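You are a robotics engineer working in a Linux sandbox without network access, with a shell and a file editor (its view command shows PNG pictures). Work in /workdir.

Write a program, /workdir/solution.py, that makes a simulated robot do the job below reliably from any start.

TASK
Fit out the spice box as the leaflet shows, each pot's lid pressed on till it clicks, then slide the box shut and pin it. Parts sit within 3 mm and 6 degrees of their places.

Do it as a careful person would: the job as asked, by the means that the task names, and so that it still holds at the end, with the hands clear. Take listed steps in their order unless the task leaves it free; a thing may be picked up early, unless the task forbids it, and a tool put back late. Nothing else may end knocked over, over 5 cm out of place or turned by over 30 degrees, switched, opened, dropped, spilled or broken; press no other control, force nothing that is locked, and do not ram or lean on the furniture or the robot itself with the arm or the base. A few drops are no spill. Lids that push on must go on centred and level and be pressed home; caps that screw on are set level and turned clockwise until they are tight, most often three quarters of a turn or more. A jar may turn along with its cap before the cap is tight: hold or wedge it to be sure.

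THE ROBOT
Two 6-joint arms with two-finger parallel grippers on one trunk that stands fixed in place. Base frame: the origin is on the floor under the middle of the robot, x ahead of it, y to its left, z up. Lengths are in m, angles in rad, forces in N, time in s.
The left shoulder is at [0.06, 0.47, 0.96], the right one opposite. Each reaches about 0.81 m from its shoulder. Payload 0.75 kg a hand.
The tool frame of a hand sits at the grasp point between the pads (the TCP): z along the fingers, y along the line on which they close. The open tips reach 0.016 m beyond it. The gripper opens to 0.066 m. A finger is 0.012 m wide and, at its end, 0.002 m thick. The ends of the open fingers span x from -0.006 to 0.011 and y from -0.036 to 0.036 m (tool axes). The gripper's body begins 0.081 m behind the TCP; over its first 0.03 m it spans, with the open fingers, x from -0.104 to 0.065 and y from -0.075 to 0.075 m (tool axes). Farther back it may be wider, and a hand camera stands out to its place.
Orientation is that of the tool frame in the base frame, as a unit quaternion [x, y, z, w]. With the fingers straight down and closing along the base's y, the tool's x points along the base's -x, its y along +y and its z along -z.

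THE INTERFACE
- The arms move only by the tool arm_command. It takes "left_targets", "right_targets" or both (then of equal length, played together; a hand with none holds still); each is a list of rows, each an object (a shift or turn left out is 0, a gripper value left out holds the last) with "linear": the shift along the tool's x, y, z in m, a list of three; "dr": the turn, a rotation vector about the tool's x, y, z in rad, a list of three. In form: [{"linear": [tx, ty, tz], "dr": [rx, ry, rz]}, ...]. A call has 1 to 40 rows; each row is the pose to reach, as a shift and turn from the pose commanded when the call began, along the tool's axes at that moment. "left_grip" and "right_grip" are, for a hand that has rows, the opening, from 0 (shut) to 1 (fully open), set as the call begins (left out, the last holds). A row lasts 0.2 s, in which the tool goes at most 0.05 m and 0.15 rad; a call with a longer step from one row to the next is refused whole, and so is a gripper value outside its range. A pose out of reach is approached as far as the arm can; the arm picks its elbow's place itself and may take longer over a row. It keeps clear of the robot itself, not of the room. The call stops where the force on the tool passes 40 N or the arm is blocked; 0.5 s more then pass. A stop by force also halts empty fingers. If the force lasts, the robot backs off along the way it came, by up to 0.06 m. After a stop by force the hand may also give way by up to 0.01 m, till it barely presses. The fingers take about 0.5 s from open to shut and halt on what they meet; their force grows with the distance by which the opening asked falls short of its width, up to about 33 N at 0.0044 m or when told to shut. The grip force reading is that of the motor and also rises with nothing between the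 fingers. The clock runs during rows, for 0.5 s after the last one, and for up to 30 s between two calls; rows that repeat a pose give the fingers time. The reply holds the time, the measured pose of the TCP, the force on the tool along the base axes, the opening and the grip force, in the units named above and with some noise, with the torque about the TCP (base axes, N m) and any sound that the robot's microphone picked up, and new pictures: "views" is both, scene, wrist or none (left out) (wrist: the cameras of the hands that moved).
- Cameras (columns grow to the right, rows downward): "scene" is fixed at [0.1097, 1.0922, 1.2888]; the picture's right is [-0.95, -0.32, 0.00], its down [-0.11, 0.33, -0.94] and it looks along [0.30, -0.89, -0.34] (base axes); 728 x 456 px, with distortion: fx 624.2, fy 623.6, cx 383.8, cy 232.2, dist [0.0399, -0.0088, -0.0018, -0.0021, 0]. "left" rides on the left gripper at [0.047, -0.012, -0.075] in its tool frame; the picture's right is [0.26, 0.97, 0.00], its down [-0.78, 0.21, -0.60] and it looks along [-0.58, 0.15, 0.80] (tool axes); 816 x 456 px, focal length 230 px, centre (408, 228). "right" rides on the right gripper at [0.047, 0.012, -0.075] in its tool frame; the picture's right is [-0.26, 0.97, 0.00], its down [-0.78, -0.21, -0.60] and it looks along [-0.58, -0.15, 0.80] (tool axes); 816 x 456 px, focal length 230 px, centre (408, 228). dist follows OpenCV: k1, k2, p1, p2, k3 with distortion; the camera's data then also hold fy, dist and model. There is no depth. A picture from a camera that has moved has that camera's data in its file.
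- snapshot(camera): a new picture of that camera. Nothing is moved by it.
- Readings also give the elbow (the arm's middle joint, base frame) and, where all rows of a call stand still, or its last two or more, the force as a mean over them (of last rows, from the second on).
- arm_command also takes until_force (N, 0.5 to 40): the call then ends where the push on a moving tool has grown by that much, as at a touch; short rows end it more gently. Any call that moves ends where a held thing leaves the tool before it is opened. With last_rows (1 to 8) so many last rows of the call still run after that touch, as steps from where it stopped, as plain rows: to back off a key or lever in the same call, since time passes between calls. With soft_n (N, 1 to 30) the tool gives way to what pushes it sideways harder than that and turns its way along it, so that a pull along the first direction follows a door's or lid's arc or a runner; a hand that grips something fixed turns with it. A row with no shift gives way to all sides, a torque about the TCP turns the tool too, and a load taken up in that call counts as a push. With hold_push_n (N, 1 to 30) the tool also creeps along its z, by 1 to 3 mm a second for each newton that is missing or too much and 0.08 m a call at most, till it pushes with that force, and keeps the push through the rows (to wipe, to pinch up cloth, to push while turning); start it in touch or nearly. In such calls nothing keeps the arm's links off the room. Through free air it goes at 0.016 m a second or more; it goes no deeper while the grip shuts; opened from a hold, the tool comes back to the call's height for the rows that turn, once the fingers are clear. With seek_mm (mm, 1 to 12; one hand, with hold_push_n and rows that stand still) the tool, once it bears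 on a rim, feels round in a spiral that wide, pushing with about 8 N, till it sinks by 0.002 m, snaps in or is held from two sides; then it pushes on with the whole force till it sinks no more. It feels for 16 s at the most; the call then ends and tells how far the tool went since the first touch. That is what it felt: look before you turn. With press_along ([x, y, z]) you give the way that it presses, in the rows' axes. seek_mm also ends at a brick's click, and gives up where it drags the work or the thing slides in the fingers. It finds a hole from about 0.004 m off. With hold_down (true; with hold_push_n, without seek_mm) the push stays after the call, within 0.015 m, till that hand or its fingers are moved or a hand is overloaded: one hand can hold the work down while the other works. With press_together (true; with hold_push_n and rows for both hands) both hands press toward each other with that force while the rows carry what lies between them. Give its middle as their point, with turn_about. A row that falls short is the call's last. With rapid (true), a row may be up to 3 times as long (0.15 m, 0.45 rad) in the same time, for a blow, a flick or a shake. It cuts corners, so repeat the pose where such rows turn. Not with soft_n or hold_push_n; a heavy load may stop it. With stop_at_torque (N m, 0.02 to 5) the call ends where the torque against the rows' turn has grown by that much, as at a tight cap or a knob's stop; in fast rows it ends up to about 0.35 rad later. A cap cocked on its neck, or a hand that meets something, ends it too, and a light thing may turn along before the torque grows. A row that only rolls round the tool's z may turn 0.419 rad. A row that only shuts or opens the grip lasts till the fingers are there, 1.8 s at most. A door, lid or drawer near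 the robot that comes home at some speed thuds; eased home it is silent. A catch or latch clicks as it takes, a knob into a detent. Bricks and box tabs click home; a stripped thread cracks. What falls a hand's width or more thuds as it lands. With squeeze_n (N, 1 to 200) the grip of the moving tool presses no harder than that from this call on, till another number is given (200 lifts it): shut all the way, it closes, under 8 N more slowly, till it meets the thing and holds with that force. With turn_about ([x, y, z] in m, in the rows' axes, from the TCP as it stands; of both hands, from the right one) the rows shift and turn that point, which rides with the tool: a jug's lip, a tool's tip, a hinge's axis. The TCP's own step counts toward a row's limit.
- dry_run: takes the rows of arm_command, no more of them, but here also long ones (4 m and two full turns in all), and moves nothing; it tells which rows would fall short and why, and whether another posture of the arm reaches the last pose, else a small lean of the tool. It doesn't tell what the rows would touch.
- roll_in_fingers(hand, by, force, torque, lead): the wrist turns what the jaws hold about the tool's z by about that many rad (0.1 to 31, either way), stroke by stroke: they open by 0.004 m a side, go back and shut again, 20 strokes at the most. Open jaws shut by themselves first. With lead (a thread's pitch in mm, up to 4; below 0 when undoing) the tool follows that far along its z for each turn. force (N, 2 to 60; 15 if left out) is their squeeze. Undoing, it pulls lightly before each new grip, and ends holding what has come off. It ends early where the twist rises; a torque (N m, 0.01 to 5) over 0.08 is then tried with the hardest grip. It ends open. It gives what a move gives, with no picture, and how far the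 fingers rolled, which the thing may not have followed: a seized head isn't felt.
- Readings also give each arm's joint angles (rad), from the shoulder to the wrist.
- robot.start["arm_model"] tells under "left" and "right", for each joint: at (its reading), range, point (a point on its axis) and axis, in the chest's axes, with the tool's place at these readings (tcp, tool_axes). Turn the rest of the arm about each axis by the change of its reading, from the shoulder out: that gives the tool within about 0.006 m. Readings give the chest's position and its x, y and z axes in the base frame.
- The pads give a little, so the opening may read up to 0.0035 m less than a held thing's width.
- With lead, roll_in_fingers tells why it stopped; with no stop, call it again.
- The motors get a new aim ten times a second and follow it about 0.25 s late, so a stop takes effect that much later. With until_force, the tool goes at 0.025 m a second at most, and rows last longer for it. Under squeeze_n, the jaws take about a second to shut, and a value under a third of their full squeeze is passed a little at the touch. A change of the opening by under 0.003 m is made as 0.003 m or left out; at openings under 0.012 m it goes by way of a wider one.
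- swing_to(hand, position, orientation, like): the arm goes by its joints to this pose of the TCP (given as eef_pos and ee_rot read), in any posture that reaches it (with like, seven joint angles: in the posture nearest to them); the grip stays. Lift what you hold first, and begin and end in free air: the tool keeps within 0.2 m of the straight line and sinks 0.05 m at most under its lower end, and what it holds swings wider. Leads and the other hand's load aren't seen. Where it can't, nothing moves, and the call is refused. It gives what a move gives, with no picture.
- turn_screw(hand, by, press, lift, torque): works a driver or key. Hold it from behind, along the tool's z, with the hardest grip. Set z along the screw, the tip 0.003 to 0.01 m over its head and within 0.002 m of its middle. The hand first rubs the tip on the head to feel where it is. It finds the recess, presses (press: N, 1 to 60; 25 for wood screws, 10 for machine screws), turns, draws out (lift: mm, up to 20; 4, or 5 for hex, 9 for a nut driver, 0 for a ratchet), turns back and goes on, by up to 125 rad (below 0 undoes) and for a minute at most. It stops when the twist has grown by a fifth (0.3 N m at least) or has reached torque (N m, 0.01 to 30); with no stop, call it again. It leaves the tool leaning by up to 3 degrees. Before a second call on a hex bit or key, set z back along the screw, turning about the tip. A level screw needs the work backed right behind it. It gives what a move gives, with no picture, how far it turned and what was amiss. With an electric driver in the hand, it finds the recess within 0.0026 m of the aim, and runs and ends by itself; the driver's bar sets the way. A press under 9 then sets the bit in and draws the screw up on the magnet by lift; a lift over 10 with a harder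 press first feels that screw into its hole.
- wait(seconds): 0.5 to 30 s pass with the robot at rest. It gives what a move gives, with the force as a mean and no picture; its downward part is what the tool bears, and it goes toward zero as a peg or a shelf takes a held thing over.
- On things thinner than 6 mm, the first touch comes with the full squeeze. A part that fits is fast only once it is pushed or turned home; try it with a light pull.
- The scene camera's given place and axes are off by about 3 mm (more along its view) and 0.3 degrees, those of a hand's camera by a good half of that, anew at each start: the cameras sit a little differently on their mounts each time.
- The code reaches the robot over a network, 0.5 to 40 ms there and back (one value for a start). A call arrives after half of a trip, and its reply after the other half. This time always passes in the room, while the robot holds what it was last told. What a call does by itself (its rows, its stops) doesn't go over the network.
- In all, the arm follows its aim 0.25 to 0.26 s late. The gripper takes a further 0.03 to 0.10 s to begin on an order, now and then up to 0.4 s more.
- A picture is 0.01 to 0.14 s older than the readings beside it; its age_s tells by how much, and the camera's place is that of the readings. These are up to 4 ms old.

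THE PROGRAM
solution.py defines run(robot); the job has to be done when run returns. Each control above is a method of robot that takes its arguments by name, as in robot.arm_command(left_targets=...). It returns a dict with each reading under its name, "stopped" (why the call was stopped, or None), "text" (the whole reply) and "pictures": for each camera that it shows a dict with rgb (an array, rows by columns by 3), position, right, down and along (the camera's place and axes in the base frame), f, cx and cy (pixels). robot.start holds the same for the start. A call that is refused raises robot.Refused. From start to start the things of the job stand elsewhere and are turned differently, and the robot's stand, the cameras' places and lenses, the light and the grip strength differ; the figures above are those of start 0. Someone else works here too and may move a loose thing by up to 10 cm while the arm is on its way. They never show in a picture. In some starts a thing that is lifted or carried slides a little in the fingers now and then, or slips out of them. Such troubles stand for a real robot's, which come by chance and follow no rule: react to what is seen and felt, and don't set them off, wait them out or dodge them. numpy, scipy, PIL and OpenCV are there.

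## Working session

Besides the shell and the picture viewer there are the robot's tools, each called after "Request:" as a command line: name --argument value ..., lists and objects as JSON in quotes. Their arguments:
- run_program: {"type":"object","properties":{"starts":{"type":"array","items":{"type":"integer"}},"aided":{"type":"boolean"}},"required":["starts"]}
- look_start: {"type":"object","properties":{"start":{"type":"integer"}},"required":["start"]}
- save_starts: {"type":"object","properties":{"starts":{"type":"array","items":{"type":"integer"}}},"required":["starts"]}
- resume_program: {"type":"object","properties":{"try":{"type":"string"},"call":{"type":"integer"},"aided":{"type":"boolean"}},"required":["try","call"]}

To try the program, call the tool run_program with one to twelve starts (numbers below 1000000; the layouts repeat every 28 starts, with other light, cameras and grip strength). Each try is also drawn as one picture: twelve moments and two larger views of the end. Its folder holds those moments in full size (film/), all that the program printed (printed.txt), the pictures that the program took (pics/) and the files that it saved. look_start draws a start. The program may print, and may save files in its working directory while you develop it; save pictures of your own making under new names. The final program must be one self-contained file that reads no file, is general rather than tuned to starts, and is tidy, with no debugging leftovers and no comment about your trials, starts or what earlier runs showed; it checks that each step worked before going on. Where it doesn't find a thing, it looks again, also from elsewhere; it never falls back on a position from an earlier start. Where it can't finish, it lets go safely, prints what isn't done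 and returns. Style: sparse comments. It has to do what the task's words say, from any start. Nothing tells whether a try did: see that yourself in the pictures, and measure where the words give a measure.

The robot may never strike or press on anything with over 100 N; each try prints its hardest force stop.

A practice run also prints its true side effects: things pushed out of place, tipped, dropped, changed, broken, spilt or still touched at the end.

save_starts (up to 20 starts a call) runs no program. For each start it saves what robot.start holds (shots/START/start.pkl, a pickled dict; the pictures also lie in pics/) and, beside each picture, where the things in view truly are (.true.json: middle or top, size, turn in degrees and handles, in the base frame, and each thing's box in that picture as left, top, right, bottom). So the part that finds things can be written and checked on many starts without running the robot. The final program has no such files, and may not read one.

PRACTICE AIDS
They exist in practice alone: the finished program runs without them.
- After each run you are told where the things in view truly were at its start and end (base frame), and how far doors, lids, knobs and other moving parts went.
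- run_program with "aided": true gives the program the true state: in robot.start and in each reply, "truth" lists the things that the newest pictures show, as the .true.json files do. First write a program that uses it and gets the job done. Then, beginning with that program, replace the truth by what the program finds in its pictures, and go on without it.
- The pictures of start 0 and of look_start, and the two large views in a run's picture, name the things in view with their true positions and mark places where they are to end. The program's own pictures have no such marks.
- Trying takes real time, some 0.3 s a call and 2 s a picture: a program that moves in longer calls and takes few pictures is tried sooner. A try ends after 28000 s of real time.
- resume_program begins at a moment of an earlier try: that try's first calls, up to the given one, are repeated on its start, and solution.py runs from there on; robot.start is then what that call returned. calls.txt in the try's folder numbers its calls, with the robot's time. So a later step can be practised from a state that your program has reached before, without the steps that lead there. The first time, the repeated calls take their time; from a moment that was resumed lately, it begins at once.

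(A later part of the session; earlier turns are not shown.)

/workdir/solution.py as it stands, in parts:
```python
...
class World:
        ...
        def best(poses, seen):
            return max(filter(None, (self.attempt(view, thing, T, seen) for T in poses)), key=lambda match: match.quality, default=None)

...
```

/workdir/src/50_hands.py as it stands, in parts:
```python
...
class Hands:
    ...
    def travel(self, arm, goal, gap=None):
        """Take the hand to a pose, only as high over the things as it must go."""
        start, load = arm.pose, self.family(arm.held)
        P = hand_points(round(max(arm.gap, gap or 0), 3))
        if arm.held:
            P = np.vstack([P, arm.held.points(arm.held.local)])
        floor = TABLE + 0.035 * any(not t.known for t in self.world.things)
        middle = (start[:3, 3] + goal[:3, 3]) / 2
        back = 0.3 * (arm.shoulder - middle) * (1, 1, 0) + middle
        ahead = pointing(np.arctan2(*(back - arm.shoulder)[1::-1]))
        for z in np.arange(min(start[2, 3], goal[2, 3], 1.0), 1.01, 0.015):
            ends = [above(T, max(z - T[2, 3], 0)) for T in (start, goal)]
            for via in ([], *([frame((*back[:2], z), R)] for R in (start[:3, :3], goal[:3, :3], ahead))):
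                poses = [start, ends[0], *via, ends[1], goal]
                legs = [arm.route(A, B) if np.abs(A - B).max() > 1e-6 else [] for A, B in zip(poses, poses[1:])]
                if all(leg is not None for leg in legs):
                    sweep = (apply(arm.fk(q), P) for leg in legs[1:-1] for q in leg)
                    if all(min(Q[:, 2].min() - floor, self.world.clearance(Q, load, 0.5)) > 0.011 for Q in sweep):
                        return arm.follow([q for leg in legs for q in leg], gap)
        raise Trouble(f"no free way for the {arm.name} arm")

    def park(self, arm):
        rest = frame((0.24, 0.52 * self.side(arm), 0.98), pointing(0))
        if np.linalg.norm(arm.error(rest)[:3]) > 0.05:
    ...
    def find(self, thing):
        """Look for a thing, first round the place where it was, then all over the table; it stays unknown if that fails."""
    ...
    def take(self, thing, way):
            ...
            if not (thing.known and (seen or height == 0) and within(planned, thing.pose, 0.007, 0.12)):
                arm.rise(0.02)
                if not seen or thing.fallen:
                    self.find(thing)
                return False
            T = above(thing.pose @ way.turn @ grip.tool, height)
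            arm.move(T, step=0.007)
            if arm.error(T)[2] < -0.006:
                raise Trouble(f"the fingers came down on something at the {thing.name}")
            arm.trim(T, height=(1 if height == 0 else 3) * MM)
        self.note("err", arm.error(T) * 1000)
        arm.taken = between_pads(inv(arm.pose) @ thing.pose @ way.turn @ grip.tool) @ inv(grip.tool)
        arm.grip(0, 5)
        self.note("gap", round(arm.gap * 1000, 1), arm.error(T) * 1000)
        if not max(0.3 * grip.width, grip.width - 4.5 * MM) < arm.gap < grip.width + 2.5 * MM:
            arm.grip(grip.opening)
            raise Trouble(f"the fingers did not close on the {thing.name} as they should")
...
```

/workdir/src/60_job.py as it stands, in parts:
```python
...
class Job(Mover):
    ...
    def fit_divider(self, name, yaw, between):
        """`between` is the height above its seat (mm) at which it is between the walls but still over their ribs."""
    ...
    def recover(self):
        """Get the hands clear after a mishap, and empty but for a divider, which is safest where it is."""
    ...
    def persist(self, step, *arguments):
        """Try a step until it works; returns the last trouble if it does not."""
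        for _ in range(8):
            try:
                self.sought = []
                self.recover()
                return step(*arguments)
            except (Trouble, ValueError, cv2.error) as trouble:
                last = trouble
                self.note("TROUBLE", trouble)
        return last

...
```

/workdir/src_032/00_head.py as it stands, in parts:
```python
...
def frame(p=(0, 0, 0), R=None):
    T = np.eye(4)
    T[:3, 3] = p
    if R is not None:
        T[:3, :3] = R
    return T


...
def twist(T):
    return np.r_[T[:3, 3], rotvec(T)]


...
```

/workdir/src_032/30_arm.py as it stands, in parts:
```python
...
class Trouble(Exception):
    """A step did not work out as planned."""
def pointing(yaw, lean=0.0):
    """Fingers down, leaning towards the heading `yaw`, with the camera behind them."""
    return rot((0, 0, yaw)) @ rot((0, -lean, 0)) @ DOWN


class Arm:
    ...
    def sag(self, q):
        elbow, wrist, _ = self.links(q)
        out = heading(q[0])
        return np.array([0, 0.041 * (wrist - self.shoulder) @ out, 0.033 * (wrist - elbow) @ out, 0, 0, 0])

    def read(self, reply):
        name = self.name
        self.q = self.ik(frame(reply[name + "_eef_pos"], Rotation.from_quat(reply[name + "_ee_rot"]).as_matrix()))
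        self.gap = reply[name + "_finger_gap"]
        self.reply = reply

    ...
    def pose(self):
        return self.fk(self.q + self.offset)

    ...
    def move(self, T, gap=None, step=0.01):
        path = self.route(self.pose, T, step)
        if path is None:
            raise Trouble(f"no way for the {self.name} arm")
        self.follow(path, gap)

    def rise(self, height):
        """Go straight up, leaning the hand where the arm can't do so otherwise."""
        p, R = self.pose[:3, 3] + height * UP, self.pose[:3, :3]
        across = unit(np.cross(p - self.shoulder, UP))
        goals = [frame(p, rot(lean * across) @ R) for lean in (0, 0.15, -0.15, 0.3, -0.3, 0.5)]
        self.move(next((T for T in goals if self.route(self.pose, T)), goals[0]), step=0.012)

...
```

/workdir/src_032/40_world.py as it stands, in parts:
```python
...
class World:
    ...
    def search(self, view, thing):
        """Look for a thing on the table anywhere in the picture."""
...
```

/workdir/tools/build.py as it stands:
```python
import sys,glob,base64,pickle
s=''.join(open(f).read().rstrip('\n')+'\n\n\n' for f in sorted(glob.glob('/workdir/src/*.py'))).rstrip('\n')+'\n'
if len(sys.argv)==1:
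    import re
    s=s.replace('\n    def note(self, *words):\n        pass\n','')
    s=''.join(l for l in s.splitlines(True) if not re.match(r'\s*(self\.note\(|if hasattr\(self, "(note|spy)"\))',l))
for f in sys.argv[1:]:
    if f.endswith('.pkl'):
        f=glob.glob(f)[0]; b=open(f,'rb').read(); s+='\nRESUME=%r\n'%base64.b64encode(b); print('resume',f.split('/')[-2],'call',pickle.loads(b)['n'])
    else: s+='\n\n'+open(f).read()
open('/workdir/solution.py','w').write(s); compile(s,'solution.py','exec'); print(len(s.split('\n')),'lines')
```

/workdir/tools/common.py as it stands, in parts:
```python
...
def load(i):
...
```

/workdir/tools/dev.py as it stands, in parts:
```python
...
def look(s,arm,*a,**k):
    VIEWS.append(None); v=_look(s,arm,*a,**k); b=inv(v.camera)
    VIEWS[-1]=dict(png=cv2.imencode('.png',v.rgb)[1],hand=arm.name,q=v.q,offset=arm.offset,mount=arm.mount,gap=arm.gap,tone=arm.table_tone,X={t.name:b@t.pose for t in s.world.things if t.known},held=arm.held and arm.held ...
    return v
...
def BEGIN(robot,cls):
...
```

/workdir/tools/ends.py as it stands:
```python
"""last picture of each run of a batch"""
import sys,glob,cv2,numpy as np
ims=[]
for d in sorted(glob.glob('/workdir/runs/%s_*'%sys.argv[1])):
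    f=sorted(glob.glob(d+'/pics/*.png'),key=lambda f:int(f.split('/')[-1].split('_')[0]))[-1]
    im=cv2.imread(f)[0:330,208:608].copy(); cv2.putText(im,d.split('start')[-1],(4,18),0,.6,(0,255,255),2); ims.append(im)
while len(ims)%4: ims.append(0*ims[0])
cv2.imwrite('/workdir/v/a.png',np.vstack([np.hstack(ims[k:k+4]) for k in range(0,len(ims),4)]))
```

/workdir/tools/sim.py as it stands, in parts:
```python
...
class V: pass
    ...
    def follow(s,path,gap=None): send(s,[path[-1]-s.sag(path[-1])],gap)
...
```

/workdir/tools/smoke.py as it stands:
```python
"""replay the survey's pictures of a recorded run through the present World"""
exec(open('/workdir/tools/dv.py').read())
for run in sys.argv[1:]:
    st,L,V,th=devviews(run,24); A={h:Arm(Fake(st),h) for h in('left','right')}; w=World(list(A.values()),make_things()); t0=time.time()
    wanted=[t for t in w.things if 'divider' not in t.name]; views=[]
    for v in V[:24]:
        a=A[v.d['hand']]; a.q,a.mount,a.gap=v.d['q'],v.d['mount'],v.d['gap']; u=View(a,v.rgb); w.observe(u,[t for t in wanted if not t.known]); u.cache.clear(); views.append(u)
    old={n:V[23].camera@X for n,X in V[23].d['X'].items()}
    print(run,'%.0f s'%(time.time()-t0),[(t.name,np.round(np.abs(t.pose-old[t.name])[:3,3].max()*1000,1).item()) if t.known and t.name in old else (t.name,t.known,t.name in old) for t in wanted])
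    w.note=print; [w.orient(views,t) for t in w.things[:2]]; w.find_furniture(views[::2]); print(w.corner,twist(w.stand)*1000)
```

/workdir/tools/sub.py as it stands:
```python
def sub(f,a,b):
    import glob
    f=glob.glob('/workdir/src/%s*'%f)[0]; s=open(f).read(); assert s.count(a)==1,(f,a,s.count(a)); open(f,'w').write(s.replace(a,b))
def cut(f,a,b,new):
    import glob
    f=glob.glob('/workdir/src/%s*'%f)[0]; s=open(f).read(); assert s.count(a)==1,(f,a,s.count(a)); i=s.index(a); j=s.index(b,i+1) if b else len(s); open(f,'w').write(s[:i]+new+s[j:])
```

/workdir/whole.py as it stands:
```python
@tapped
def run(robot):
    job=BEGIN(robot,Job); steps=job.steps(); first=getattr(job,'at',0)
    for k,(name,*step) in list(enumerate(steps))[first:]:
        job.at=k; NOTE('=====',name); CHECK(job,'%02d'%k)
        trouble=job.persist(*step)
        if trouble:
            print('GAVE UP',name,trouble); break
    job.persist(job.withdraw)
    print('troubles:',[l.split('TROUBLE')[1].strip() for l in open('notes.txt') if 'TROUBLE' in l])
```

View /workdir/v/a.png

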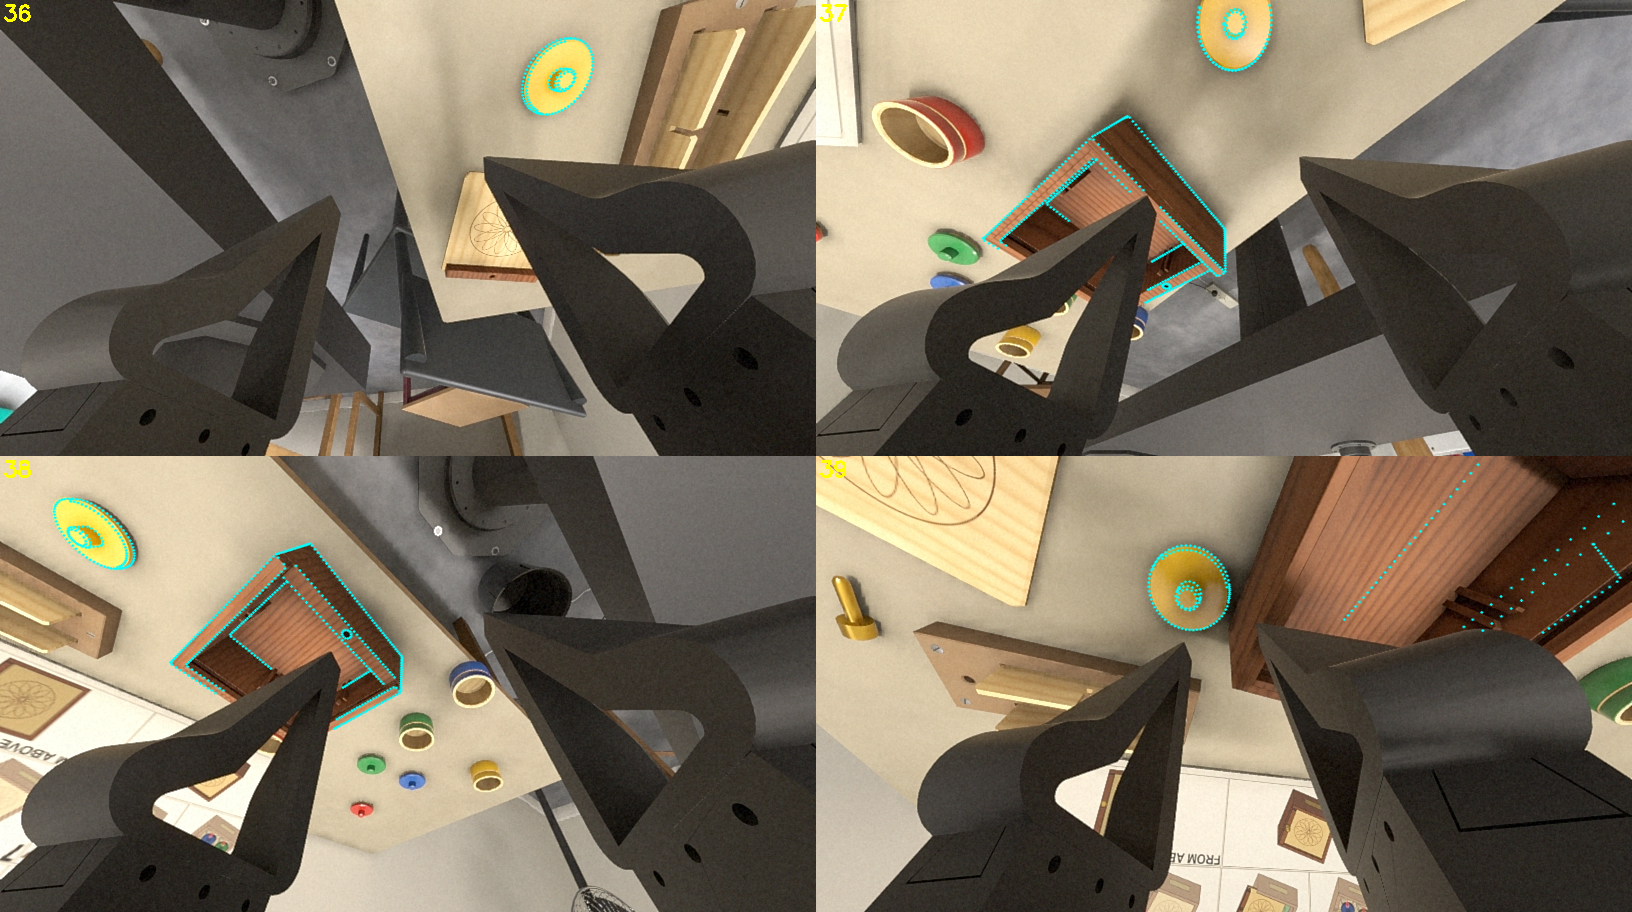

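```bash
cd /workdir && export OMP_NUM_THREADS=1 OPENBLAS_NUM_THREADS=1 && cat > /tmp/q.py <<'E'
import pickle,glob,numpy as np
F=[];big=[]
for run in sorted(glob.glob('/workdir/runs/02[89]_*')+glob.glob('/workdir/runs/03[67]_*')):
    st,L,VS=pickle.load(open(run+'/log.pkl','rb'))
    for j in range(1,len(L)):
        for h in('left','right'):
            a,b=np.array(L[j-1][1][h+'_eef_pos']),np.array(L[j][1][h+'_eef_pos'])
            if np.linalg.norm((a-b)[:2])>.03:
                f=L[j][1][h+'_force'][2]; F.append(f)
                if f>11: big.append((run[-12:],j+1,h[0],f,b.round(2).tolist()))
print(len(F),np.percentile(F,[50,90,99,99.9,100])); print(len(big)); [print(b) for b in sorted(big,key=lambda b:-b[3])[:10]]
E
python3 /tmp/q.py; grep -n -B3 -A3 "class Trouble" src/00_head.py; grep -n -A22 "def take_reply\|def send\|def read" src/30_arm.py | head -70; grep -n "self.force\|_force" src/30_arm.py
```

```text
2855 [ 0.4     2.8     3.9     4.6146 21.8   ]
1
('037_start191', 81, 'r', 21.8, [0.45, -0.27, 0.83])
98:    def read(self, reply):
99-        name = self.name
100-        self.q = self.ik(frame(reply[name + "_eef_pos"], Rotation.from_quat(reply[name + "_ee_rot"]).as_matrix()))
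101-        self.gap = reply[name + "_finger_gap"]
102-        self.reply = reply
103-
104-    def call(self, control, **arguments):
105-        try:
106-            self.read(getattr(self.robot, control)(**arguments))
107-        except self.robot.Refused as refusal:
108-            self.synced = False
109-            raise Trouble(f"the {self.name} arm refused a move: {refusal}") from None
110-        self.heard += sum(self.reply["text"].count(sound) for sound in ("click", "snap"))
111-
112-    @property
113-    def emptied(self):
114-        return self.held is not None and self.gap < 0.3 * self.hold.width
115-
116-    @property
117-    def pose(self):
118-        return self.fk(self.q + self.offset)
119-
120-    def sync(self):
--
128:    def send(self, aims, gap=None, **options):
129-        """Command a list of joint vectors, one a row."""
130-        if not self.synced:
131-            self.sync()
132-        if gap is not None:
133-            options[self.name + "_grip"] = float(np.clip(gap / MAX_GAP, 0, 1))
134-        for first in range(0, len(aims), 40):
135-            base = inv(self.fk(self.sent))
136-            steps = [twist(base @ self.fk(q)) for q in aims[first:first + 40]]
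137-            rows = [{"linear": d[:3].tolist(), "dr": d[3:].tolist()} for d in steps]
138-            self.call("arm_command", **{self.name + "_targets": rows}, **options)
139-            self.sent = aims[first:first + 40][-1]
140-            if self.reply["stopped"] or "out of reach" in self.reply["text"]:
141-                self.sent, self.synced = self.q - self.sag(self.q), False
142-                raise Trouble(f"the {self.name} arm was stopped: {self.reply['stopped'] or 'out of reach'}")
143-            if self.emptied:
144-                raise Trouble(f"the {self.held.name} slipped out")
145-
146-    def grip(self, gap, rows=4, squeeze=200):
147-        self.send([self.sent] * rows, gap, squeeze_n=squeeze)
148-
149-    def look(self, gap=None):
150-        self.send([self.sent] * (1 if gap is None else 5), gap, views="wrist")
```

```bash
cd /workdir && export OMP_NUM_THREADS=1 OPENBLAS_NUM_THREADS=1 && grep -n -A3 "class Trouble" src/*.py && cat > /tmp/e.py <<'E'
exec(open('/workdir/tools/sub.py').read())
import glob,re
f=[f for f in glob.glob('/workdir/src/*.py') if 'class Trouble' in open(f).read()][0]; s=open(f).read()
m=re.search(r'class Trouble\(Exception\):\n.*\n',s)
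open(f,'w').write(s[:m.end()]+'\n\nclass Bump(Trouble):\n    """A hand met something where nothing should be."""\n'+s[m.end():])
sub('30','''                raise Trouble(f"the {self.name} arm was stopped: {self.reply['stopped'] or 'out of reach'}")
''','''                why = self.reply["stopped"] or "out of reach"
                raise (Bump if "force" in why else Trouble)(f"the {self.name} arm was stopped: {why}")
''')
sub('50','''                        return arm.follow([q for leg in legs for q in leg], gap)
''','''                        arm.follow([q for leg in legs for q in leg], gap)
                        if arm.reply[arm.name + "_force"][2] > 10:
                            raise Bump(f"the {arm.name} hand came down on something")
                        return
''')
sub('50','''raise Trouble(f"the fingers came down''','''raise Bump(f"the fingers came down''')
sub('60','''        """Try a step until it works; returns the last trouble if it does not."""
        for _ in range(8):
            try:
                self.sought = []
                self.recover()
''','''        """Try a step until it works; returns the last trouble if it does not."""
        last = None
        for _ in range(8):
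            try:
                self.sought = []
                self.recover()
                if isinstance(last, Bump) and self.box.known:
                    self.find(self.box)
''')
E
python3 /tmp/e.py && grep -n -A6 "class Trouble" src/*.py; python3 tools/build.py tools/dev.py whole.py runs/037_start191/ck_01.pkl; python3 tools/smoke.py 028_start152 2>&1 | tail -1; timeout 500 python3 tools/sim.py -m 0 2>&1 | tail -3 | cut -c1-200; python3 tools/build.py tools/dev.py whole.py
```

```text
src/30_arm.py:12:class Trouble(Exception):
src/30_arm.py-13-    """A step did not work out as planned."""
src/30_arm.py-14-
src/30_arm.py-15-
src/30_arm.py:12:class Trouble(Exception):
src/30_arm.py-13-    """A step did not work out as planned."""
src/30_arm.py-14-
src/30_arm.py-15-
src/30_arm.py-16-class Bump(Trouble):
src/30_arm.py-17-    """A hand met something where nothing should be."""
src/30_arm.py-18-
resume 037_start191 call 51
2129 lines
[ 0.35 -0.62] [736. -75. 740.   0.   0.   0.]
0 ok 12s {'calls': 312, 'looks': 172, 'takes': 24, 'moved': 2} box moves 1 troubles 0 box [434.0, -294.0, 90]
2127 lines
```

Request:
run_program --starts '[191]'

```text
start 191: the program ran to its end; ended at 1202 s after 706 calls; force stops 0; side effects: none; picture: runs/038_start191/film.png
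truly, at the start (base frame, m): spice box middle [0.414, -0.106, 0.774], turned 169.0 degrees; slotted divider middle [0.535, -0.35, 0.765], turned -90.0 degrees; slotted divider middle [0.575, -0.35, 0.765], turned -90.0 degrees; red spice pot middle [0.578, -0.072, 0.756], turned -40.0 degrees; yellow spice pot middle [0.418, 0.241, 0.756], turned 154.0 degrees; green spice pot middle [0.423, 0.072, 0.756], turned 34.0 degrees; blue spice pot middle [0.317, 0.058, 0.756], turned -169.0 degrees; sliding lid middle [0.407, -0.442, 0.749], turned -111.0 degrees; locking pin middle [0.521, -0.503, 0.747], turned 74.0 degrees; red pot lid middle [0.684, 0.174, 0.751], turned 170.0 degrees; yellow pot lid middle [0.449, -0.293, 0.751], turned 4.0 degrees; green pot lid middle [0.543, 0.086, 0.751], turned 156.0 degrees; blue pot lid middle [0.53, 0.172, 0.751], turned 98.0 degrees
truly, at the end (base frame, m): spice box middle [0.417, -0.198, 0.774], turned 120.0 degrees; slotted divider middle [0.418, -0.2, 0.765], turned -150.0 degrees; sliding lid middle [0.415, -0.195, 0.806], turned 120.0 degrees; locking pin middle [0.383, -0.14, 0.807], turned 14.0 degrees; green pot lid middle [0.462, -0.212, 0.783], turned 159.0 degrees; blue pot lid middle [0.431, -0.156, 0.783], turned 27.0 degrees
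troubles: []
```

```bash
cd /workdir && export OMP_NUM_THREADS=1 OPENBLAS_NUM_THREADS=1 && cat > bump1.py <<'E'
@tapped
def run(robot):
    now=robot.start; job=BEGIN(robot,Job)
    for a in job.arms: a.read(now); a.sent=a.q-a.sag(a.q); a.synced=False
    a=job.right; a.rise(0.05); R=a.pose[:3,:3]
    for p in ((0.45,-0.296,0.95),(0.45,-0.296,0.86)):
        a.move(frame(p,pointing(0.0))); job.look(a,[job.box]); print(p,job.box in job.seen,job.box.pose[:2,3]*1000,a.reply['right_force'])
    a.rise(0.1); job.find(job.box); print(job.box.pose[:2,3]*1000)
E
cat > bump2.py <<'E'
@tapped
def run(robot):
    now=robot.start; job=BEGIN(robot,Job)
    for a in job.arms: a.read(now); a.sent=a.q-a.sag(a.q); a.synced=False
    n=[]
    def step():
        n.append(1)
        if len(n)==1: raise Bump('test')
        print('box now',job.box.pose[:2,3]*1000,np.degrees(twist(job.box.pose)[5]))
        job.fit_divider("lower divider",0,45)
    print(job.persist(step)); job.persist(job.withdraw)
    print('troubles:',[l.split('TROUBLE')[1].strip() for l in open('notes.txt') if 'TROUBLE' in l])
E
python3 tools/build.py tools/dev.py bump1.py runs/037_start191/ck_01.pkl
```

```text
resume 037_start191 call 51
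2127 lines
```

Request:
resume_program --try "037_start191" --call 80

```text
start 191: the program ran to its end; ended at 252 s after 10 calls; force stops 0; side effects: none; picture: runs/039_start191/film.png
truly, at the start (base frame, m): spice box middle [0.414, -0.106, 0.774], turned 169.0 degrees; slotted divider middle [0.535, -0.35, 0.765], turned -90.0 degrees; slotted divider middle [0.575, -0.35, 0.765], turned -90.0 degrees; red spice pot middle [0.578, -0.072, 0.756], turned -40.0 degrees; yellow spice pot middle [0.418, 0.241, 0.756], turned 154.0 degrees; green spice pot middle [0.423, 0.072, 0.756], turned 34.0 degrees; blue spice pot middle [0.317, 0.058, 0.756], turned -169.0 degrees; sliding lid middle [0.407, -0.442, 0.749], turned -111.0 degrees; locking pin middle [0.521, -0.503, 0.747], turned 74.0 degrees; red pot lid middle [0.684, 0.174, 0.751], turned 170.0 degrees; yellow pot lid middle [0.449, -0.293, 0.751], turned 4.0 degrees; green pot lid middle [0.543, 0.086, 0.751], turned 156.0 degrees; blue pot lid middle [0.53, 0.172, 0.751], turned 98.0 degrees
truly, at the end (base frame, m): spice box middle [0.414, -0.106, 0.774], turned 169.0 degrees; slotted divider middle [0.535, -0.35, 0.765], turned -90.0 degrees; slotted divider middle [0.575, -0.35, 0.765], turned -90.0 degrees; red spice pot middle [0.578, -0.072, 0.756], turned -40.0 degrees; yellow spice pot middle [0.418, 0.241, 0.756], turned 154.0 degrees; green spice pot middle [0.423, 0.072, 0.756], turned 34.0 degrees; blue spice pot middle [0.317, 0.058, 0.756], turned -169.0 degrees; sliding lid middle [0.407, -0.442, 0.749], turned -111.0 degrees; locking pin middle [0.521, -0.503, 0.747], turned 74.0 degrees; red pot lid middle [0.684, 0.174, 0.751], turned 170.0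 degrees; yellow pot lid middle [0.449, -0.293, 0.751], turned 4.0 degrees; green pot lid middle [0.543, 0.086, 0.751], turned 156.0 degrees; blue pot lid middle [0.53, 0.172, 0.751], turned 98.0 degrees; leaflet middle [0.742, -0.201, 0.873], turned -87.0 degrees
(0.45, -0.296, 0.95) True [ 412.8 -100.8] [-4.4, -1.4, 0.3]
(0.45, -0.296, 0.86) True [ 412.8 -101. ] [0.7, 0.8, 3.3]
[ 412.9 -101.1]
```

```bash
cd /workdir && python3 tools/build.py tools/dev.py bump2.py runs/037_start191/ck_01.pkl
```

```text
resume 037_start191 call 51
2131 lines
```

Request:
resume_program --try "037_start191" --call 81

```text
start 191: the program ran to its end; ended at 389 s after 92 calls; force stops 0; side effects: none; picture: runs/040_start191/film.png
truly, at the start (base frame, m): spice box middle [0.414, -0.106, 0.774], turned 169.0 degrees; slotted divider middle [0.535, -0.35, 0.765], turned -90.0 degrees; slotted divider middle [0.575, -0.35, 0.765], turned -90.0 degrees; red spice pot middle [0.578, -0.072, 0.756], turned -40.0 degrees; yellow spice pot middle [0.418, 0.241, 0.756], turned 154.0 degrees; green spice pot middle [0.423, 0.072, 0.756], turned 34.0 degrees; blue spice pot middle [0.317, 0.058, 0.756], turned -169.0 degrees; sliding lid middle [0.407, -0.442, 0.749], turned -111.0 degrees; locking pin middle [0.521, -0.503, 0.747], turned 74.0 degrees; red pot lid middle [0.684, 0.174, 0.751], turned 170.0 degrees; yellow pot lid middle [0.449, -0.293, 0.751], turned 4.0 degrees; green pot lid middle [0.543, 0.086, 0.751], turned 156.0 degrees; blue pot lid middle [0.53, 0.172, 0.751], turned 98.0 degrees
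truly, at the end (base frame, m): spice box middle [0.435, -0.217, 0.774], turned 134.0 degrees; slotted divider middle [0.437, -0.219, 0.765], turned 134.0 degrees; slotted divider middle [0.575, -0.35, 0.765], turned -90.0 degrees; red spice pot middle [0.578, -0.072, 0.756], turned -40.0 degrees; blue spice pot middle [0.317, 0.058, 0.756], turned -169.0 degrees; sliding lid middle [0.407, -0.442, 0.749], turned -111.0 degrees; locking pin middle [0.521, -0.503, 0.747], turned 74.0 degrees; yellow pot lid middle [0.381, -0.051, 0.751], turned -26.0 degrees; green pot lid middle [0.543, 0.086, 0.751], turned 156.0 degrees; blue pot lid middle [0.53, 0.172, 0.751], turned 98.0 degrees
box now [ 399.6 -182.1] 177.89592699325274
None
troubles: ['test']
```

```bash
cd /workdir && python3 tools/build.py && grep -n "note\|hasattr\|spy\|truth" solution.py | head
```

```text
2032 lines
```

```bash
cd /workdir && cp solution.py final_041.py && cp -r src src_041 && diff final_032.py solution.py | grep '^>' | cut -c1-170; python3 -m pyflakes solution.py 2>/dev/null | head; grep -n "open(\|pickle\|^import\|^from" solution.py; ls runs | sed 's/.*start//' | sort -un | awk '$1>194' | tr '\n' ' '
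```

```text
> class Bump(Trouble):
>     """A hand met something where nothing should be."""
> 
> 
>                 why = self.reply["stopped"] or "out of reach"
>                 raise (Bump if "force" in why else Trouble)(f"the {self.name} arm was stopped: {why}")
> SWEEP = [(x, y, 0) for x, *ends in ((0.42, -0.48, 0.36), (0.64, 0.36, -0.48), (0.33, -0.38, 0.38)) for y in np.linspace(*ends, 5)]
>                         arm.follow([q for leg in legs for q in leg], gap)
>                         if arm.reply[arm.name + "_force"][2] > 10:
>                             raise Bump(f"the {arm.name} hand came down on something")
>                         return
>         for point in SWEEP:
>                 raise Bump(f"the fingers came down on something at the {thing.name}")
> LID_ROOM = (-0.0385, -0.036), (0.0335, 0.036)  # where a pot lid's middle can be without touching a wall
>     def skewed(self, line):
>         """Of two small turns of a divider, the one that leaves the arm more room."""
>         turns = [line @ upright(0, 0, 0, yaw) for yaw in (-SKEW, SKEW)]
>         return max(turns, key=lambda T: self.right.room(self.hand_for(self.right, self.box.pose @ T, 0.05)))
> 
>     def insert(self, seats, heights, play, guided=0, asides=(0, 0, 1.5, -1.5), entry=None):
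>         Each new try aims a little aside. For the first three stages, `entry` may give a pose that is farther from the walls.
>             roomy = entry(line) if entry else line
>             stages = [above(roomy if k < 3 else line, height * MM) for k, height in enumerate(heights)]
>             seat = self.insert(seats, (80, 70, between + 1, between, *range(between - 9, 15, -12), 10), 1.0, between + 2, [0], self.skewed)
>             heard, on_pot = arm.heard, upright(*np.clip(pot.local[:2, 3], *LID_ROOM), FLOOR + LID_ON_POT) @ TURNS
>             seat = self.insert(on_pot, (55, 34, 13, 10, 3), 1.2, entry=lambda line: frame(seats[0, :3, 3], line[:3, :3]))
>             self.press(seat, (8, 14, 20, 26, 30), True)
>         last = None
>                 if isinstance(last, Bump) and self.box.known:
>                     self.find(self.box)
2:from collections import namedtuple
3:from functools import lru_cache
5:import cv2
6:import numpy as np
7:from scipy.ndimage import gaussian_filter1d
8:from scipy.spatial.transform import Rotation
195 196 203 219 
```

Request:
run_program --starts '[197,198,199,200,201,202,204,205,206,207,208,209]'

```text
start 197: the program ran to its end; ended at 1129 s after 640 calls; force stops 0; side effects: none; picture: runs/041_start197/film.png
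truly, at the start (base frame, m): spice box middle [0.523, -0.093, 0.774], turned -85.0 degrees; slotted divider middle [0.585, -0.35, 0.765], turned -90.0 degrees; slotted divider middle [0.625, -0.35, 0.765], turned -90.0 degrees; red spice pot middle [0.427, 0.037, 0.756], turned -171.0 degrees; yellow spice pot middle [0.581, 0.284, 0.756], turned -166.0 degrees; green spice pot middle [0.486, 0.159, 0.756], turned 117.0 degrees; blue spice pot middle [0.397, -0.052, 0.756], turned -159.0 degrees; sliding lid middle [0.45, -0.335, 0.749], turned 168.0 degrees; locking pin middle [0.535, -0.498, 0.747], turned 152.0 degrees; red pot lid middle [0.451, 0.295, 0.751], turned 88.0 degrees; yellow pot lid middle [0.569, 0.049, 0.751], turned -138.0 degrees; green pot lid middle [0.673, 0.142, 0.751], turned -99.0 degrees; blue pot lid middle [0.592, 0.154, 0.751], turned -175.0 degrees
truly, at the end (base frame, m): spice box middle [0.506, -0.159, 0.774], turned -120.0 degrees; sliding lid middle [0.504, -0.161, 0.806], turned -120.0 degrees; locking pin middle [0.472, -0.217, 0.807], turned 62.0 degrees; yellow pot lid middle [0.519, -0.201, 0.783], turned 164.0 degrees; blue pot lid middle [0.463, -0.169, 0.783], turned 94.0 degrees

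start 198: the program ran to its end; ended at 1202 s after 691 calls; force stops 0; side effects: none; picture: runs/041_start198/film.png
truly, at the start (base frame, m): spice box middle [0.458, -0.243, 0.774], turned -88.0 degrees; slotted divider middle [0.585, -0.3, 0.765], turned -90.0 degrees; slotted divider middle [0.625, -0.3, 0.765], turned -90.0 degrees; red spice pot middle [0.447, -0.059, 0.756], turned 107.0 degrees; yellow spice pot middle [0.481, 0.109, 0.756], turned -74.0 degrees; green spice pot middle [0.537, 0.002, 0.756], turned 176.0 degrees; blue spice pot middle [0.4, 0.053, 0.756], turned 136.0 degrees; sliding lid middle [0.481, -0.443, 0.749], turned 84.0 degrees; locking pin middle [0.619, -0.178, 0.747], turned 140.0 degrees; red pot lid middle [0.57, 0.222, 0.751], turned 155.0 degrees; yellow pot lid middle [0.429, 0.264, 0.751], turned -41.0 degrees; green pot lid middle [0.699, 0.259, 0.751], turned -56.0 degrees; blue pot lid middle [0.553, 0.309, 0.751], turned 88.0 degrees
truly, at the end (base frame, m): spice box middle [0.449, -0.278, 0.774], turned 106.0 degrees; sliding lid middle [0.448, -0.275, 0.806], turned 106.0 degrees; locking pin middle [0.431, -0.213, 0.807], turned 43.0 degrees; blue pot lid middle [0.472, -0.242, 0.783], turned 89.0 degrees

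start 199: the program ran to its end; ended at 1192 s after 681 calls; force stops 0; side effects: none; picture: runs/041_start199/film.png
truly, at the start (base frame, m): spice box middle [0.415, -0.101, 0.774], turned 56.0 degrees; slotted divider middle [0.535, -0.3, 0.765], turned -90.0 degrees; slotted divider middle [0.575, -0.3, 0.765], turned -90.0 degrees; red spice pot middle [0.577, -0.025, 0.756], turned -128.0 degrees; yellow spice pot middle [0.395, 0.281, 0.756], turned -143.0 degrees; green spice pot middle [0.35, 0.071, 0.756], turned 94.0 degrees; blue spice pot middle [0.587, -0.116, 0.756], turned -3.0 degrees; sliding lid middle [0.394, -0.378, 0.749], turned -11.0 degrees; locking pin middle [0.622, -0.185, 0.747], turned 84.0 degrees; red pot lid middle [0.466, 0.057, 0.751], turned 98.0 degrees; yellow pot lid middle [0.605, 0.08, 0.751], turned 120.0 degrees; green pot lid middle [0.363, 0.367, 0.751], turned -49.0 degrees; blue pot lid middle [0.467, 0.161, 0.751], turned 99.0 degrees
truly, at the end (base frame, m): spice box middle [0.383, -0.204, 0.774], turned 91.0 degrees; sliding lid middle [0.382, -0.202, 0.806], turned 90.0 degrees; blue pot lid middle [0.415, -0.174, 0.783], turned 101.0 degrees

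start 200: the program ran to its end; ended at 1162 s after 694 calls; force stops 0; side effects: none; picture: runs/041_start200/film.png
truly, at the start (base frame, m): spice box middle [0.408, -0.114, 0.774], turned -89.0 degrees; slotted divider middle [0.535, -0.35, 0.765], turned -90.0 degrees; slotted divider middle [0.575, -0.35, 0.765], turned -90.0 degrees; red spice pot middle [0.398, -0.313, 0.756], turned 172.0 degrees; yellow spice pot middle [0.528, 0.051, 0.756], turned -149.0 degrees; green spice pot middle [0.563, -0.038, 0.756], turned 162.0 degrees; blue spice pot middle [0.367, 0.041, 0.756], turned 110.0 degrees; sliding lid middle [0.43, -0.47, 0.749], turned 97.0 degrees; locking pin middle [0.506, -0.251, 0.747], turned 107.0 degrees; red pot lid middle [0.39, 0.305, 0.751], turned -164.0 degrees; yellow pot lid middle [0.555, 0.223, 0.751], turned 4.0 degrees; green pot lid middle [0.471, 0.185, 0.751], turned -59.0 degrees; blue pot lid middle [0.365, 0.165, 0.751], turned -162.0 degrees
truly, at the end (base frame, m): spice box middle [0.381, -0.154, 0.774], turned -90.0 degrees; slotted divider middle [0.381, -0.152, 0.765], turned -180.0 degrees; sliding lid middle [0.381, -0.157, 0.806], turned -90.0 degrees; locking pin middle [0.381, -0.221, 0.807], turned 26.0 degrees; blue pot lid middle [0.35, -0.184, 0.783], turned 31.0 degrees

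start 201: the program ran to its end; ended at 1248 s after 727 calls; force stops 0; side effects: none; picture: runs/041_start201/film.png
truly, at the start (base frame, m): spice box middle [0.532, -0.164, 0.774], turned 162.0 degrees; slotted divider middle [0.535, -0.35, 0.765], turned -90.0 degrees; slotted divider middle [0.575, -0.35, 0.765], turned -90.0 degrees; red spice pot middle [0.35, 0.205, 0.756], turned -107.0 degrees; yellow spice pot middle [0.429, 0.079, 0.756], turned 12.0 degrees; green spice pot middle [0.565, 0.178, 0.756], turned 101.0 degrees; blue spice pot middle [0.356, -0.001, 0.756], turned 108.0 degrees; sliding lid middle [0.4, -0.44, 0.749], turned 97.0 degrees; locking pin middle [0.502, -0.554, 0.747], turned 82.0 degrees; red pot lid middle [0.439, 0.292, 0.751], turned -153.0 degrees; yellow pot lid middle [0.559, 0.017, 0.751], turned 114.0 degrees; green pot lid middle [0.369, -0.115, 0.751], turned 114.0 degrees; blue pot lid middle [0.48, 0.16, 0.751], turned 8.0 degrees
truly, at the end (base frame, m): spice box middle [0.456, -0.23, 0.774], turned 136.0 degrees; slotted divider middle [0.458, -0.232, 0.765], turned -134.0 degrees; sliding lid middle [0.454, -0.229, 0.806], turned 136.0 degrees; locking pin middle [0.408, -0.185, 0.807], turned -177.0 degrees; green pot lid middle [0.503, -0.232, 0.783], turned 116.0 degrees; blue pot lid middle [0.458, -0.186, 0.783], turned -67.0 degrees

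start 202: the program ran to its end; ended at 1212 s after 695 calls; force stops 0; side effects: none; picture: runs/041_start202/film.png
truly, at the start (base frame, m): spice box middle [0.482, -0.167, 0.774], turned 52.0 degrees; slotted divider middle [0.585, -0.35, 0.765], turned -90.0 degrees; slotted divider middle [0.625, -0.35, 0.765], turned -90.0 degrees; red spice pot middle [0.54, -0.005, 0.756], turned -87.0 degrees; yellow spice pot middle [0.447, 0.114, 0.756], turned -81.0 degrees; green spice pot middle [0.418, 0.328, 0.756], turned -109.0 degrees; blue spice pot middle [0.458, 0.23, 0.756], turned 151.0 degrees; sliding lid middle [0.451, -0.38, 0.749], turned 94.0 degrees; locking pin middle [0.634, -0.52, 0.747], turned -117.0 degrees; red pot lid middle [0.506, 0.324, 0.751], turned -15.0 degrees; yellow pot lid middle [0.612, 0.1, 0.751], turned 173.0 degrees; green pot lid middle [0.634, -0.041, 0.751], turned 132.0 degrees; blue pot lid middle [0.647, 0.223, 0.751], turned -29.0 degrees
truly, at the end (base frame, m): spice box middle [0.456, -0.273, 0.774], turned 106.0 degrees; sliding lid middle [0.454, -0.27, 0.806], turned 106.0 degrees; locking pin middle [0.437, -0.209, 0.807], turned 92.0 degrees; blue pot lid middle [0.479, -0.237, 0.783], turned -58.0 degrees

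start 204: the program ran to its end; ended at 1361 s after 767 calls; force stops 0; side effects: none; picture: runs/041_start204/film.png
truly, at the start (base frame, m): spice box middle [0.443, -0.126, 0.774], turned 152.0 degrees; slotted divider middle [0.535, -0.35, 0.765], turned -90.0 degrees; slotted divider middle [0.575, -0.35, 0.765], turned -90.0 degrees; red spice pot middle [0.387, 0.287, 0.756], turned 175.0 degrees; yellow spice pot middle [0.611, 0.106, 0.756], turned 112.0 degrees; green spice pot middle [0.482, 0.16, 0.756], turned 17.0 degrees; blue spice pot middle [0.37, 0.042, 0.756], turned -81.0 degrees; sliding lid middle [0.423, -0.33, 0.749], turned 81.0 degrees; locking pin middle [0.508, -0.528, 0.747], turned 83.0 degrees; red pot lid middle [0.596, 0.269, 0.751], turned -63.0 degrees; yellow pot lid middle [0.475, 0.037, 0.751], turned 1.0 degrees; green pot lid middle [0.604, -0.209, 0.751], turned -136.0 degrees; blue pot lid middle [0.509, 0.291, 0.751], turned 36.0 degrees; leaflet middle [0.764, -0.115, 0.873], turned -88.0 degrees
truly, at the end (base frame, m): spice box middle [0.402, -0.099, 0.774], turned -107.0 degrees; sliding lid middle [0.401, -0.101, 0.806], turned -107.0 degrees; red pot lid middle [0.444, -0.076, 0.783], turned -42.0 degrees; blue pot lid middle [0.362, -0.12, 0.783], turned -72.0 degrees

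start 205: the program ran to its end; ended at 1229 s after 729 calls; force stops 0; side effects: none; picture: runs/041_start205/film.png
truly, at the start (base frame, m): spice box middle [0.457, -0.225, 0.774], turned 103.0 degrees; slotted divider middle [0.585, -0.35, 0.765], turned -90.0 degrees; slotted divider middle [0.625, -0.35, 0.765], turned -90.0 degrees; red spice pot middle [0.46, 0.032, 0.756], turned 39.0 degrees; yellow spice pot middle [0.73, 0.17, 0.756], turned 107.0 degrees; green spice pot middle [0.573, 0.027, 0.756], turned -109.0 degrees; blue spice pot middle [0.431, -0.058, 0.756], turned -113.0 degrees; sliding lid middle [0.464, -0.468, 0.749], turned -68.0 degrees; locking pin middle [0.633, -0.248, 0.747], turned -52.0 degrees; red pot lid middle [0.485, 0.287, 0.751], turned -152.0 degrees; yellow pot lid middle [0.631, -0.089, 0.751], turned 38.0 degrees; green pot lid middle [0.564, 0.108, 0.751], turned -13.0 degrees; blue pot lid middle [0.432, 0.198, 0.751], turned -96.0 degrees
truly, at the end (base frame, m): spice box middle [0.435, -0.272, 0.774], turned 92.0 degrees; sliding lid middle [0.435, -0.27, 0.806], turned 92.0 degrees; locking pin middle [0.432, -0.206, 0.807], turned 29.0 degrees; blue pot lid middle [0.467, -0.241, 0.783], turned -52.0 degrees

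start 206: the program ran to its end; ended at 1288 s after 733 calls; force stops 0; side effects: none; picture: runs/041_start206/film.png
truly, at the start (base frame, m): spice box middle [0.434, -0.096, 0.774], turned -112.0 degrees; slotted divider middle [0.535, -0.3, 0.765], turned -90.0 degrees; slotted divider middle [0.575, -0.3, 0.765], turned -90.0 degrees; red spice pot middle [0.58, -0.09, 0.756], turned -97.0 degrees; yellow spice pot middle [0.61, 0.104, 0.756], turned 177.0 degrees; green spice pot middle [0.611, 0.334, 0.756], turned 35.0 degrees; blue spice pot middle [0.393, 0.065, 0.756], turned 29.0 degrees; sliding lid middle [0.421, -0.318, 0.749], turned 104.0 degrees; locking pin middle [0.512, -0.498, 0.747], turned 36.0 degrees; red pot lid middle [0.352, 0.213, 0.751], turned -18.0 degrees; yellow pot lid middle [0.479, 0.103, 0.751], turned 47.0 degrees; green pot lid middle [0.362, 0.373, 0.751], turned 91.0 degrees; blue pot lid middle [0.576, 0.241, 0.751], turned 45.0 degrees
truly, at the end (base frame, m): spice box middle [0.421, -0.308, 0.774], turned 90.0 degrees; sliding lid middle [0.42, -0.305, 0.806], turned 90.0 degrees; locking pin middle [0.42, -0.242, 0.807], turned 72.0 degrees; blue pot lid middle [0.455, -0.279, 0.783], turned -61.0 degrees

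start 207: the program ran to its end; ended at 1244 s after 704 calls; force stops 0; side effects: none; picture: runs/041_start207/film.png
truly, at the start (base frame, m): spice box middle [0.556, -0.144, 0.774], turned 32.0 degrees; slotted divider middle [0.585, -0.35, 0.765], turned -90.0 degrees; slotted divider middle [0.625, -0.35, 0.765], turned -90.0 degrees; red spice pot middle [0.489, 0.026, 0.756], turned -144.0 degrees; yellow spice pot middle [0.454, 0.216, 0.756], turned 6.0 degrees; green spice pot middle [0.541, 0.279, 0.756], turned -69.0 degrees; blue spice pot middle [0.444, 0.123, 0.756], turned 44.0 degrees; sliding lid middle [0.462, -0.423, 0.749], turned 136.0 degrees; locking pin middle [0.444, -0.278, 0.747], turned 81.0 degrees; red pot lid middle [0.419, 0.299, 0.751], turned -88.0 degrees; yellow pot lid middle [0.58, 0.106, 0.751], turned 34.0 degrees; green pot lid middle [0.6, 0.026, 0.751], turned -83.0 degrees; blue pot lid middle [0.379, 0.224, 0.751], turned 15.0 degrees
truly, at the end (base frame, m): spice box middle [0.449, -0.123, 0.774], turned -106.0 degrees; slotted divider middle [0.45, -0.12, 0.765], turned 164.0 degrees; sliding lid middle [0.448, -0.125, 0.806], turned -106.0 degrees; locking pin middle [0.431, -0.187, 0.807], turned 72.0 degrees; red pot lid middle [0.49, -0.098, 0.783], turned 121.0 degrees; yellow pot lid middle [0.472, -0.16, 0.783], turned -62.0 degrees; blue pot lid middle [0.41, -0.143, 0.783], turned 0.0 degrees

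start 208: the program ran to its end; ended at 1217 s after 706 calls; force stops 0; side effects: none; picture: runs/041_start208/film.png
truly, at the start (base frame, m): spice box middle [0.463, -0.236, 0.774], turned 105.0 degrees; slotted divider middle [0.585, -0.35, 0.765], turned -90.0 degrees; slotted divider middle [0.625, -0.35, 0.765], turned -90.0 degrees; red spice pot middle [0.61, -0.133, 0.756], turned -130.0 degrees; yellow spice pot middle [0.452, 0.096, 0.756], turned -169.0 degrees; green spice pot middle [0.632, 0.191, 0.756], turned 106.0 degrees; blue spice pot middle [0.555, 0.011, 0.756], turned -46.0 degrees; sliding lid middle [0.463, -0.445, 0.749], turned -119.0 degrees; locking pin middle [0.652, -0.376, 0.747], turned 20.0 degrees; red pot lid middle [0.411, -0.084, 0.751], turned -8.0 degrees; yellow pot lid middle [0.518, 0.247, 0.751], turned -91.0 degrees; green pot lid middle [0.464, 0.325, 0.751], turned 129.0 degrees; blue pot lid middle [0.381, 0.175, 0.751], turned 33.0 degrees
truly, at the end (base frame, m): spice box middle [0.447, -0.254, 0.774], turned 107.0 degrees; sliding lid middle [0.445, -0.251, 0.806], turned 107.0 degrees; locking pin middle [0.427, -0.19, 0.807], turned 21.0 degrees; blue pot lid middle [0.469, -0.216, 0.783], turned -101.0 degrees

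start 209: the program ran to its end; ended at 1148 s after 662 calls; force stops 0; side effects: none; picture: runs/041_start209/film.png
truly, at the start (base frame, m): spice box middle [0.463, -0.116, 0.774], turned -91.0 degrees; slotted divider middle [0.535, -0.35, 0.765], turned -90.0 degrees; slotted divider middle [0.575, -0.35, 0.765], turned -90.0 degrees; red spice pot middle [0.605, -0.099, 0.756], turned 27.0 degrees; yellow spice pot middle [0.582, 0.063, 0.756], turned 1.0 degrees; green spice pot middle [0.392, 0.318, 0.756], turned 141.0 degrees; blue spice pot middle [0.491, 0.259, 0.756], turned 83.0 degrees; sliding lid middle [0.406, -0.393, 0.749], turned 2.0 degrees; locking pin middle [0.369, -0.262, 0.747], turned -171.0 degrees; red pot lid middle [0.483, 0.034, 0.751], turned -29.0 degrees; yellow pot lid middle [0.345, -0.151, 0.751], turned -167.0 degrees; green pot lid middle [0.529, 0.166, 0.751], turned 79.0 degrees; blue pot lid middle [0.389, 0.157, 0.751], turned -14.0 degrees
truly, at the end (base frame, m): spice box middle [0.416, -0.396, 0.774], turned 90.0 degrees; sliding lid middle [0.416, -0.394, 0.806], turned 90.0 degrees; locking pin middle [0.415, -0.33, 0.807], turned 59.0 degrees; blue pot lid middle [0.448, -0.366, 0.783], turned 152.0 degrees
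```

```bash
cd /workdir && export OMP_NUM_THREADS=1 OPENBLAS_NUM_THREADS=1 && cmp solution.py final_041.py && cmp solution.py runs/041_start209/solution.py && cat runs/041_*/printed.txt | wc -c && python3 tools/ends.py 041 && cat > /tmp/f.py <<'E'
import glob,cv2,numpy as np,os
def masks(im):
    f=cv2.GaussianBlur(im,(0,0),1).astype(float)+5; b,g,r=f[...,0],f[...,1],f[...,2]
    return [(r/g>2.3)&(r/b>2.3),(g/b>2.0)&(r/g<1.5)&(r/g>1.02)&(g>50),(g/r>1.4)&(g/b>1.1),(b/r>1.5)&(b/g>1.15)]
ims=[]
for run in sorted(glob.glob('/workdir/runs/041_*')):
    fs=sorted(glob.glob(run+'/pics/*_right.png'))[-60:-12]; best=None
    for f in fs:
        im=cv2.imread(f); M=masks(im); A=[];C=[]
        for m in M:
            n,l,s,c=cv2.connectedComponentsWithStats(m.astype('u1'))
            if n<2: A.append(0);C.append((0,0));continue
            k=1+s[1:,4].argmax(); A.append(s[k,4]); C.append(c[k])
        C=np.array(C); sc=min(A)*(np.ptp(C,axis=0).max()<260)
        if best is None or sc>best[0]: best=(sc,im,C.mean(0),f)
    sc,im,c,f=best; x=int(np.clip(c[0]-170,0,816-340)); y=int(np.clip(c[1]-130,0,456-260))
    a=((im[y:y+260,x:x+340]/255.)**.75*255).astype('u1'); cv2.putText(a,run[-3:]+' '+os.path.basename(f)[:3],(3,18),0,.6,(0,255,255),2); ims.append(a)
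cv2.imwrite('/workdir/v/b.png',np.vstack([np.hstack(ims[i:i+4]) for i in (0,4,8)]))
im=cv2.imread('/workdir/v/a.png'); cv2.imwrite('/workdir/v/a.png',cv2.resize(im,None,fx=.7,fy=.7,interpolation=cv2.INTER_AREA))
E
python3 /tmp/f.py
```

```text
0
```

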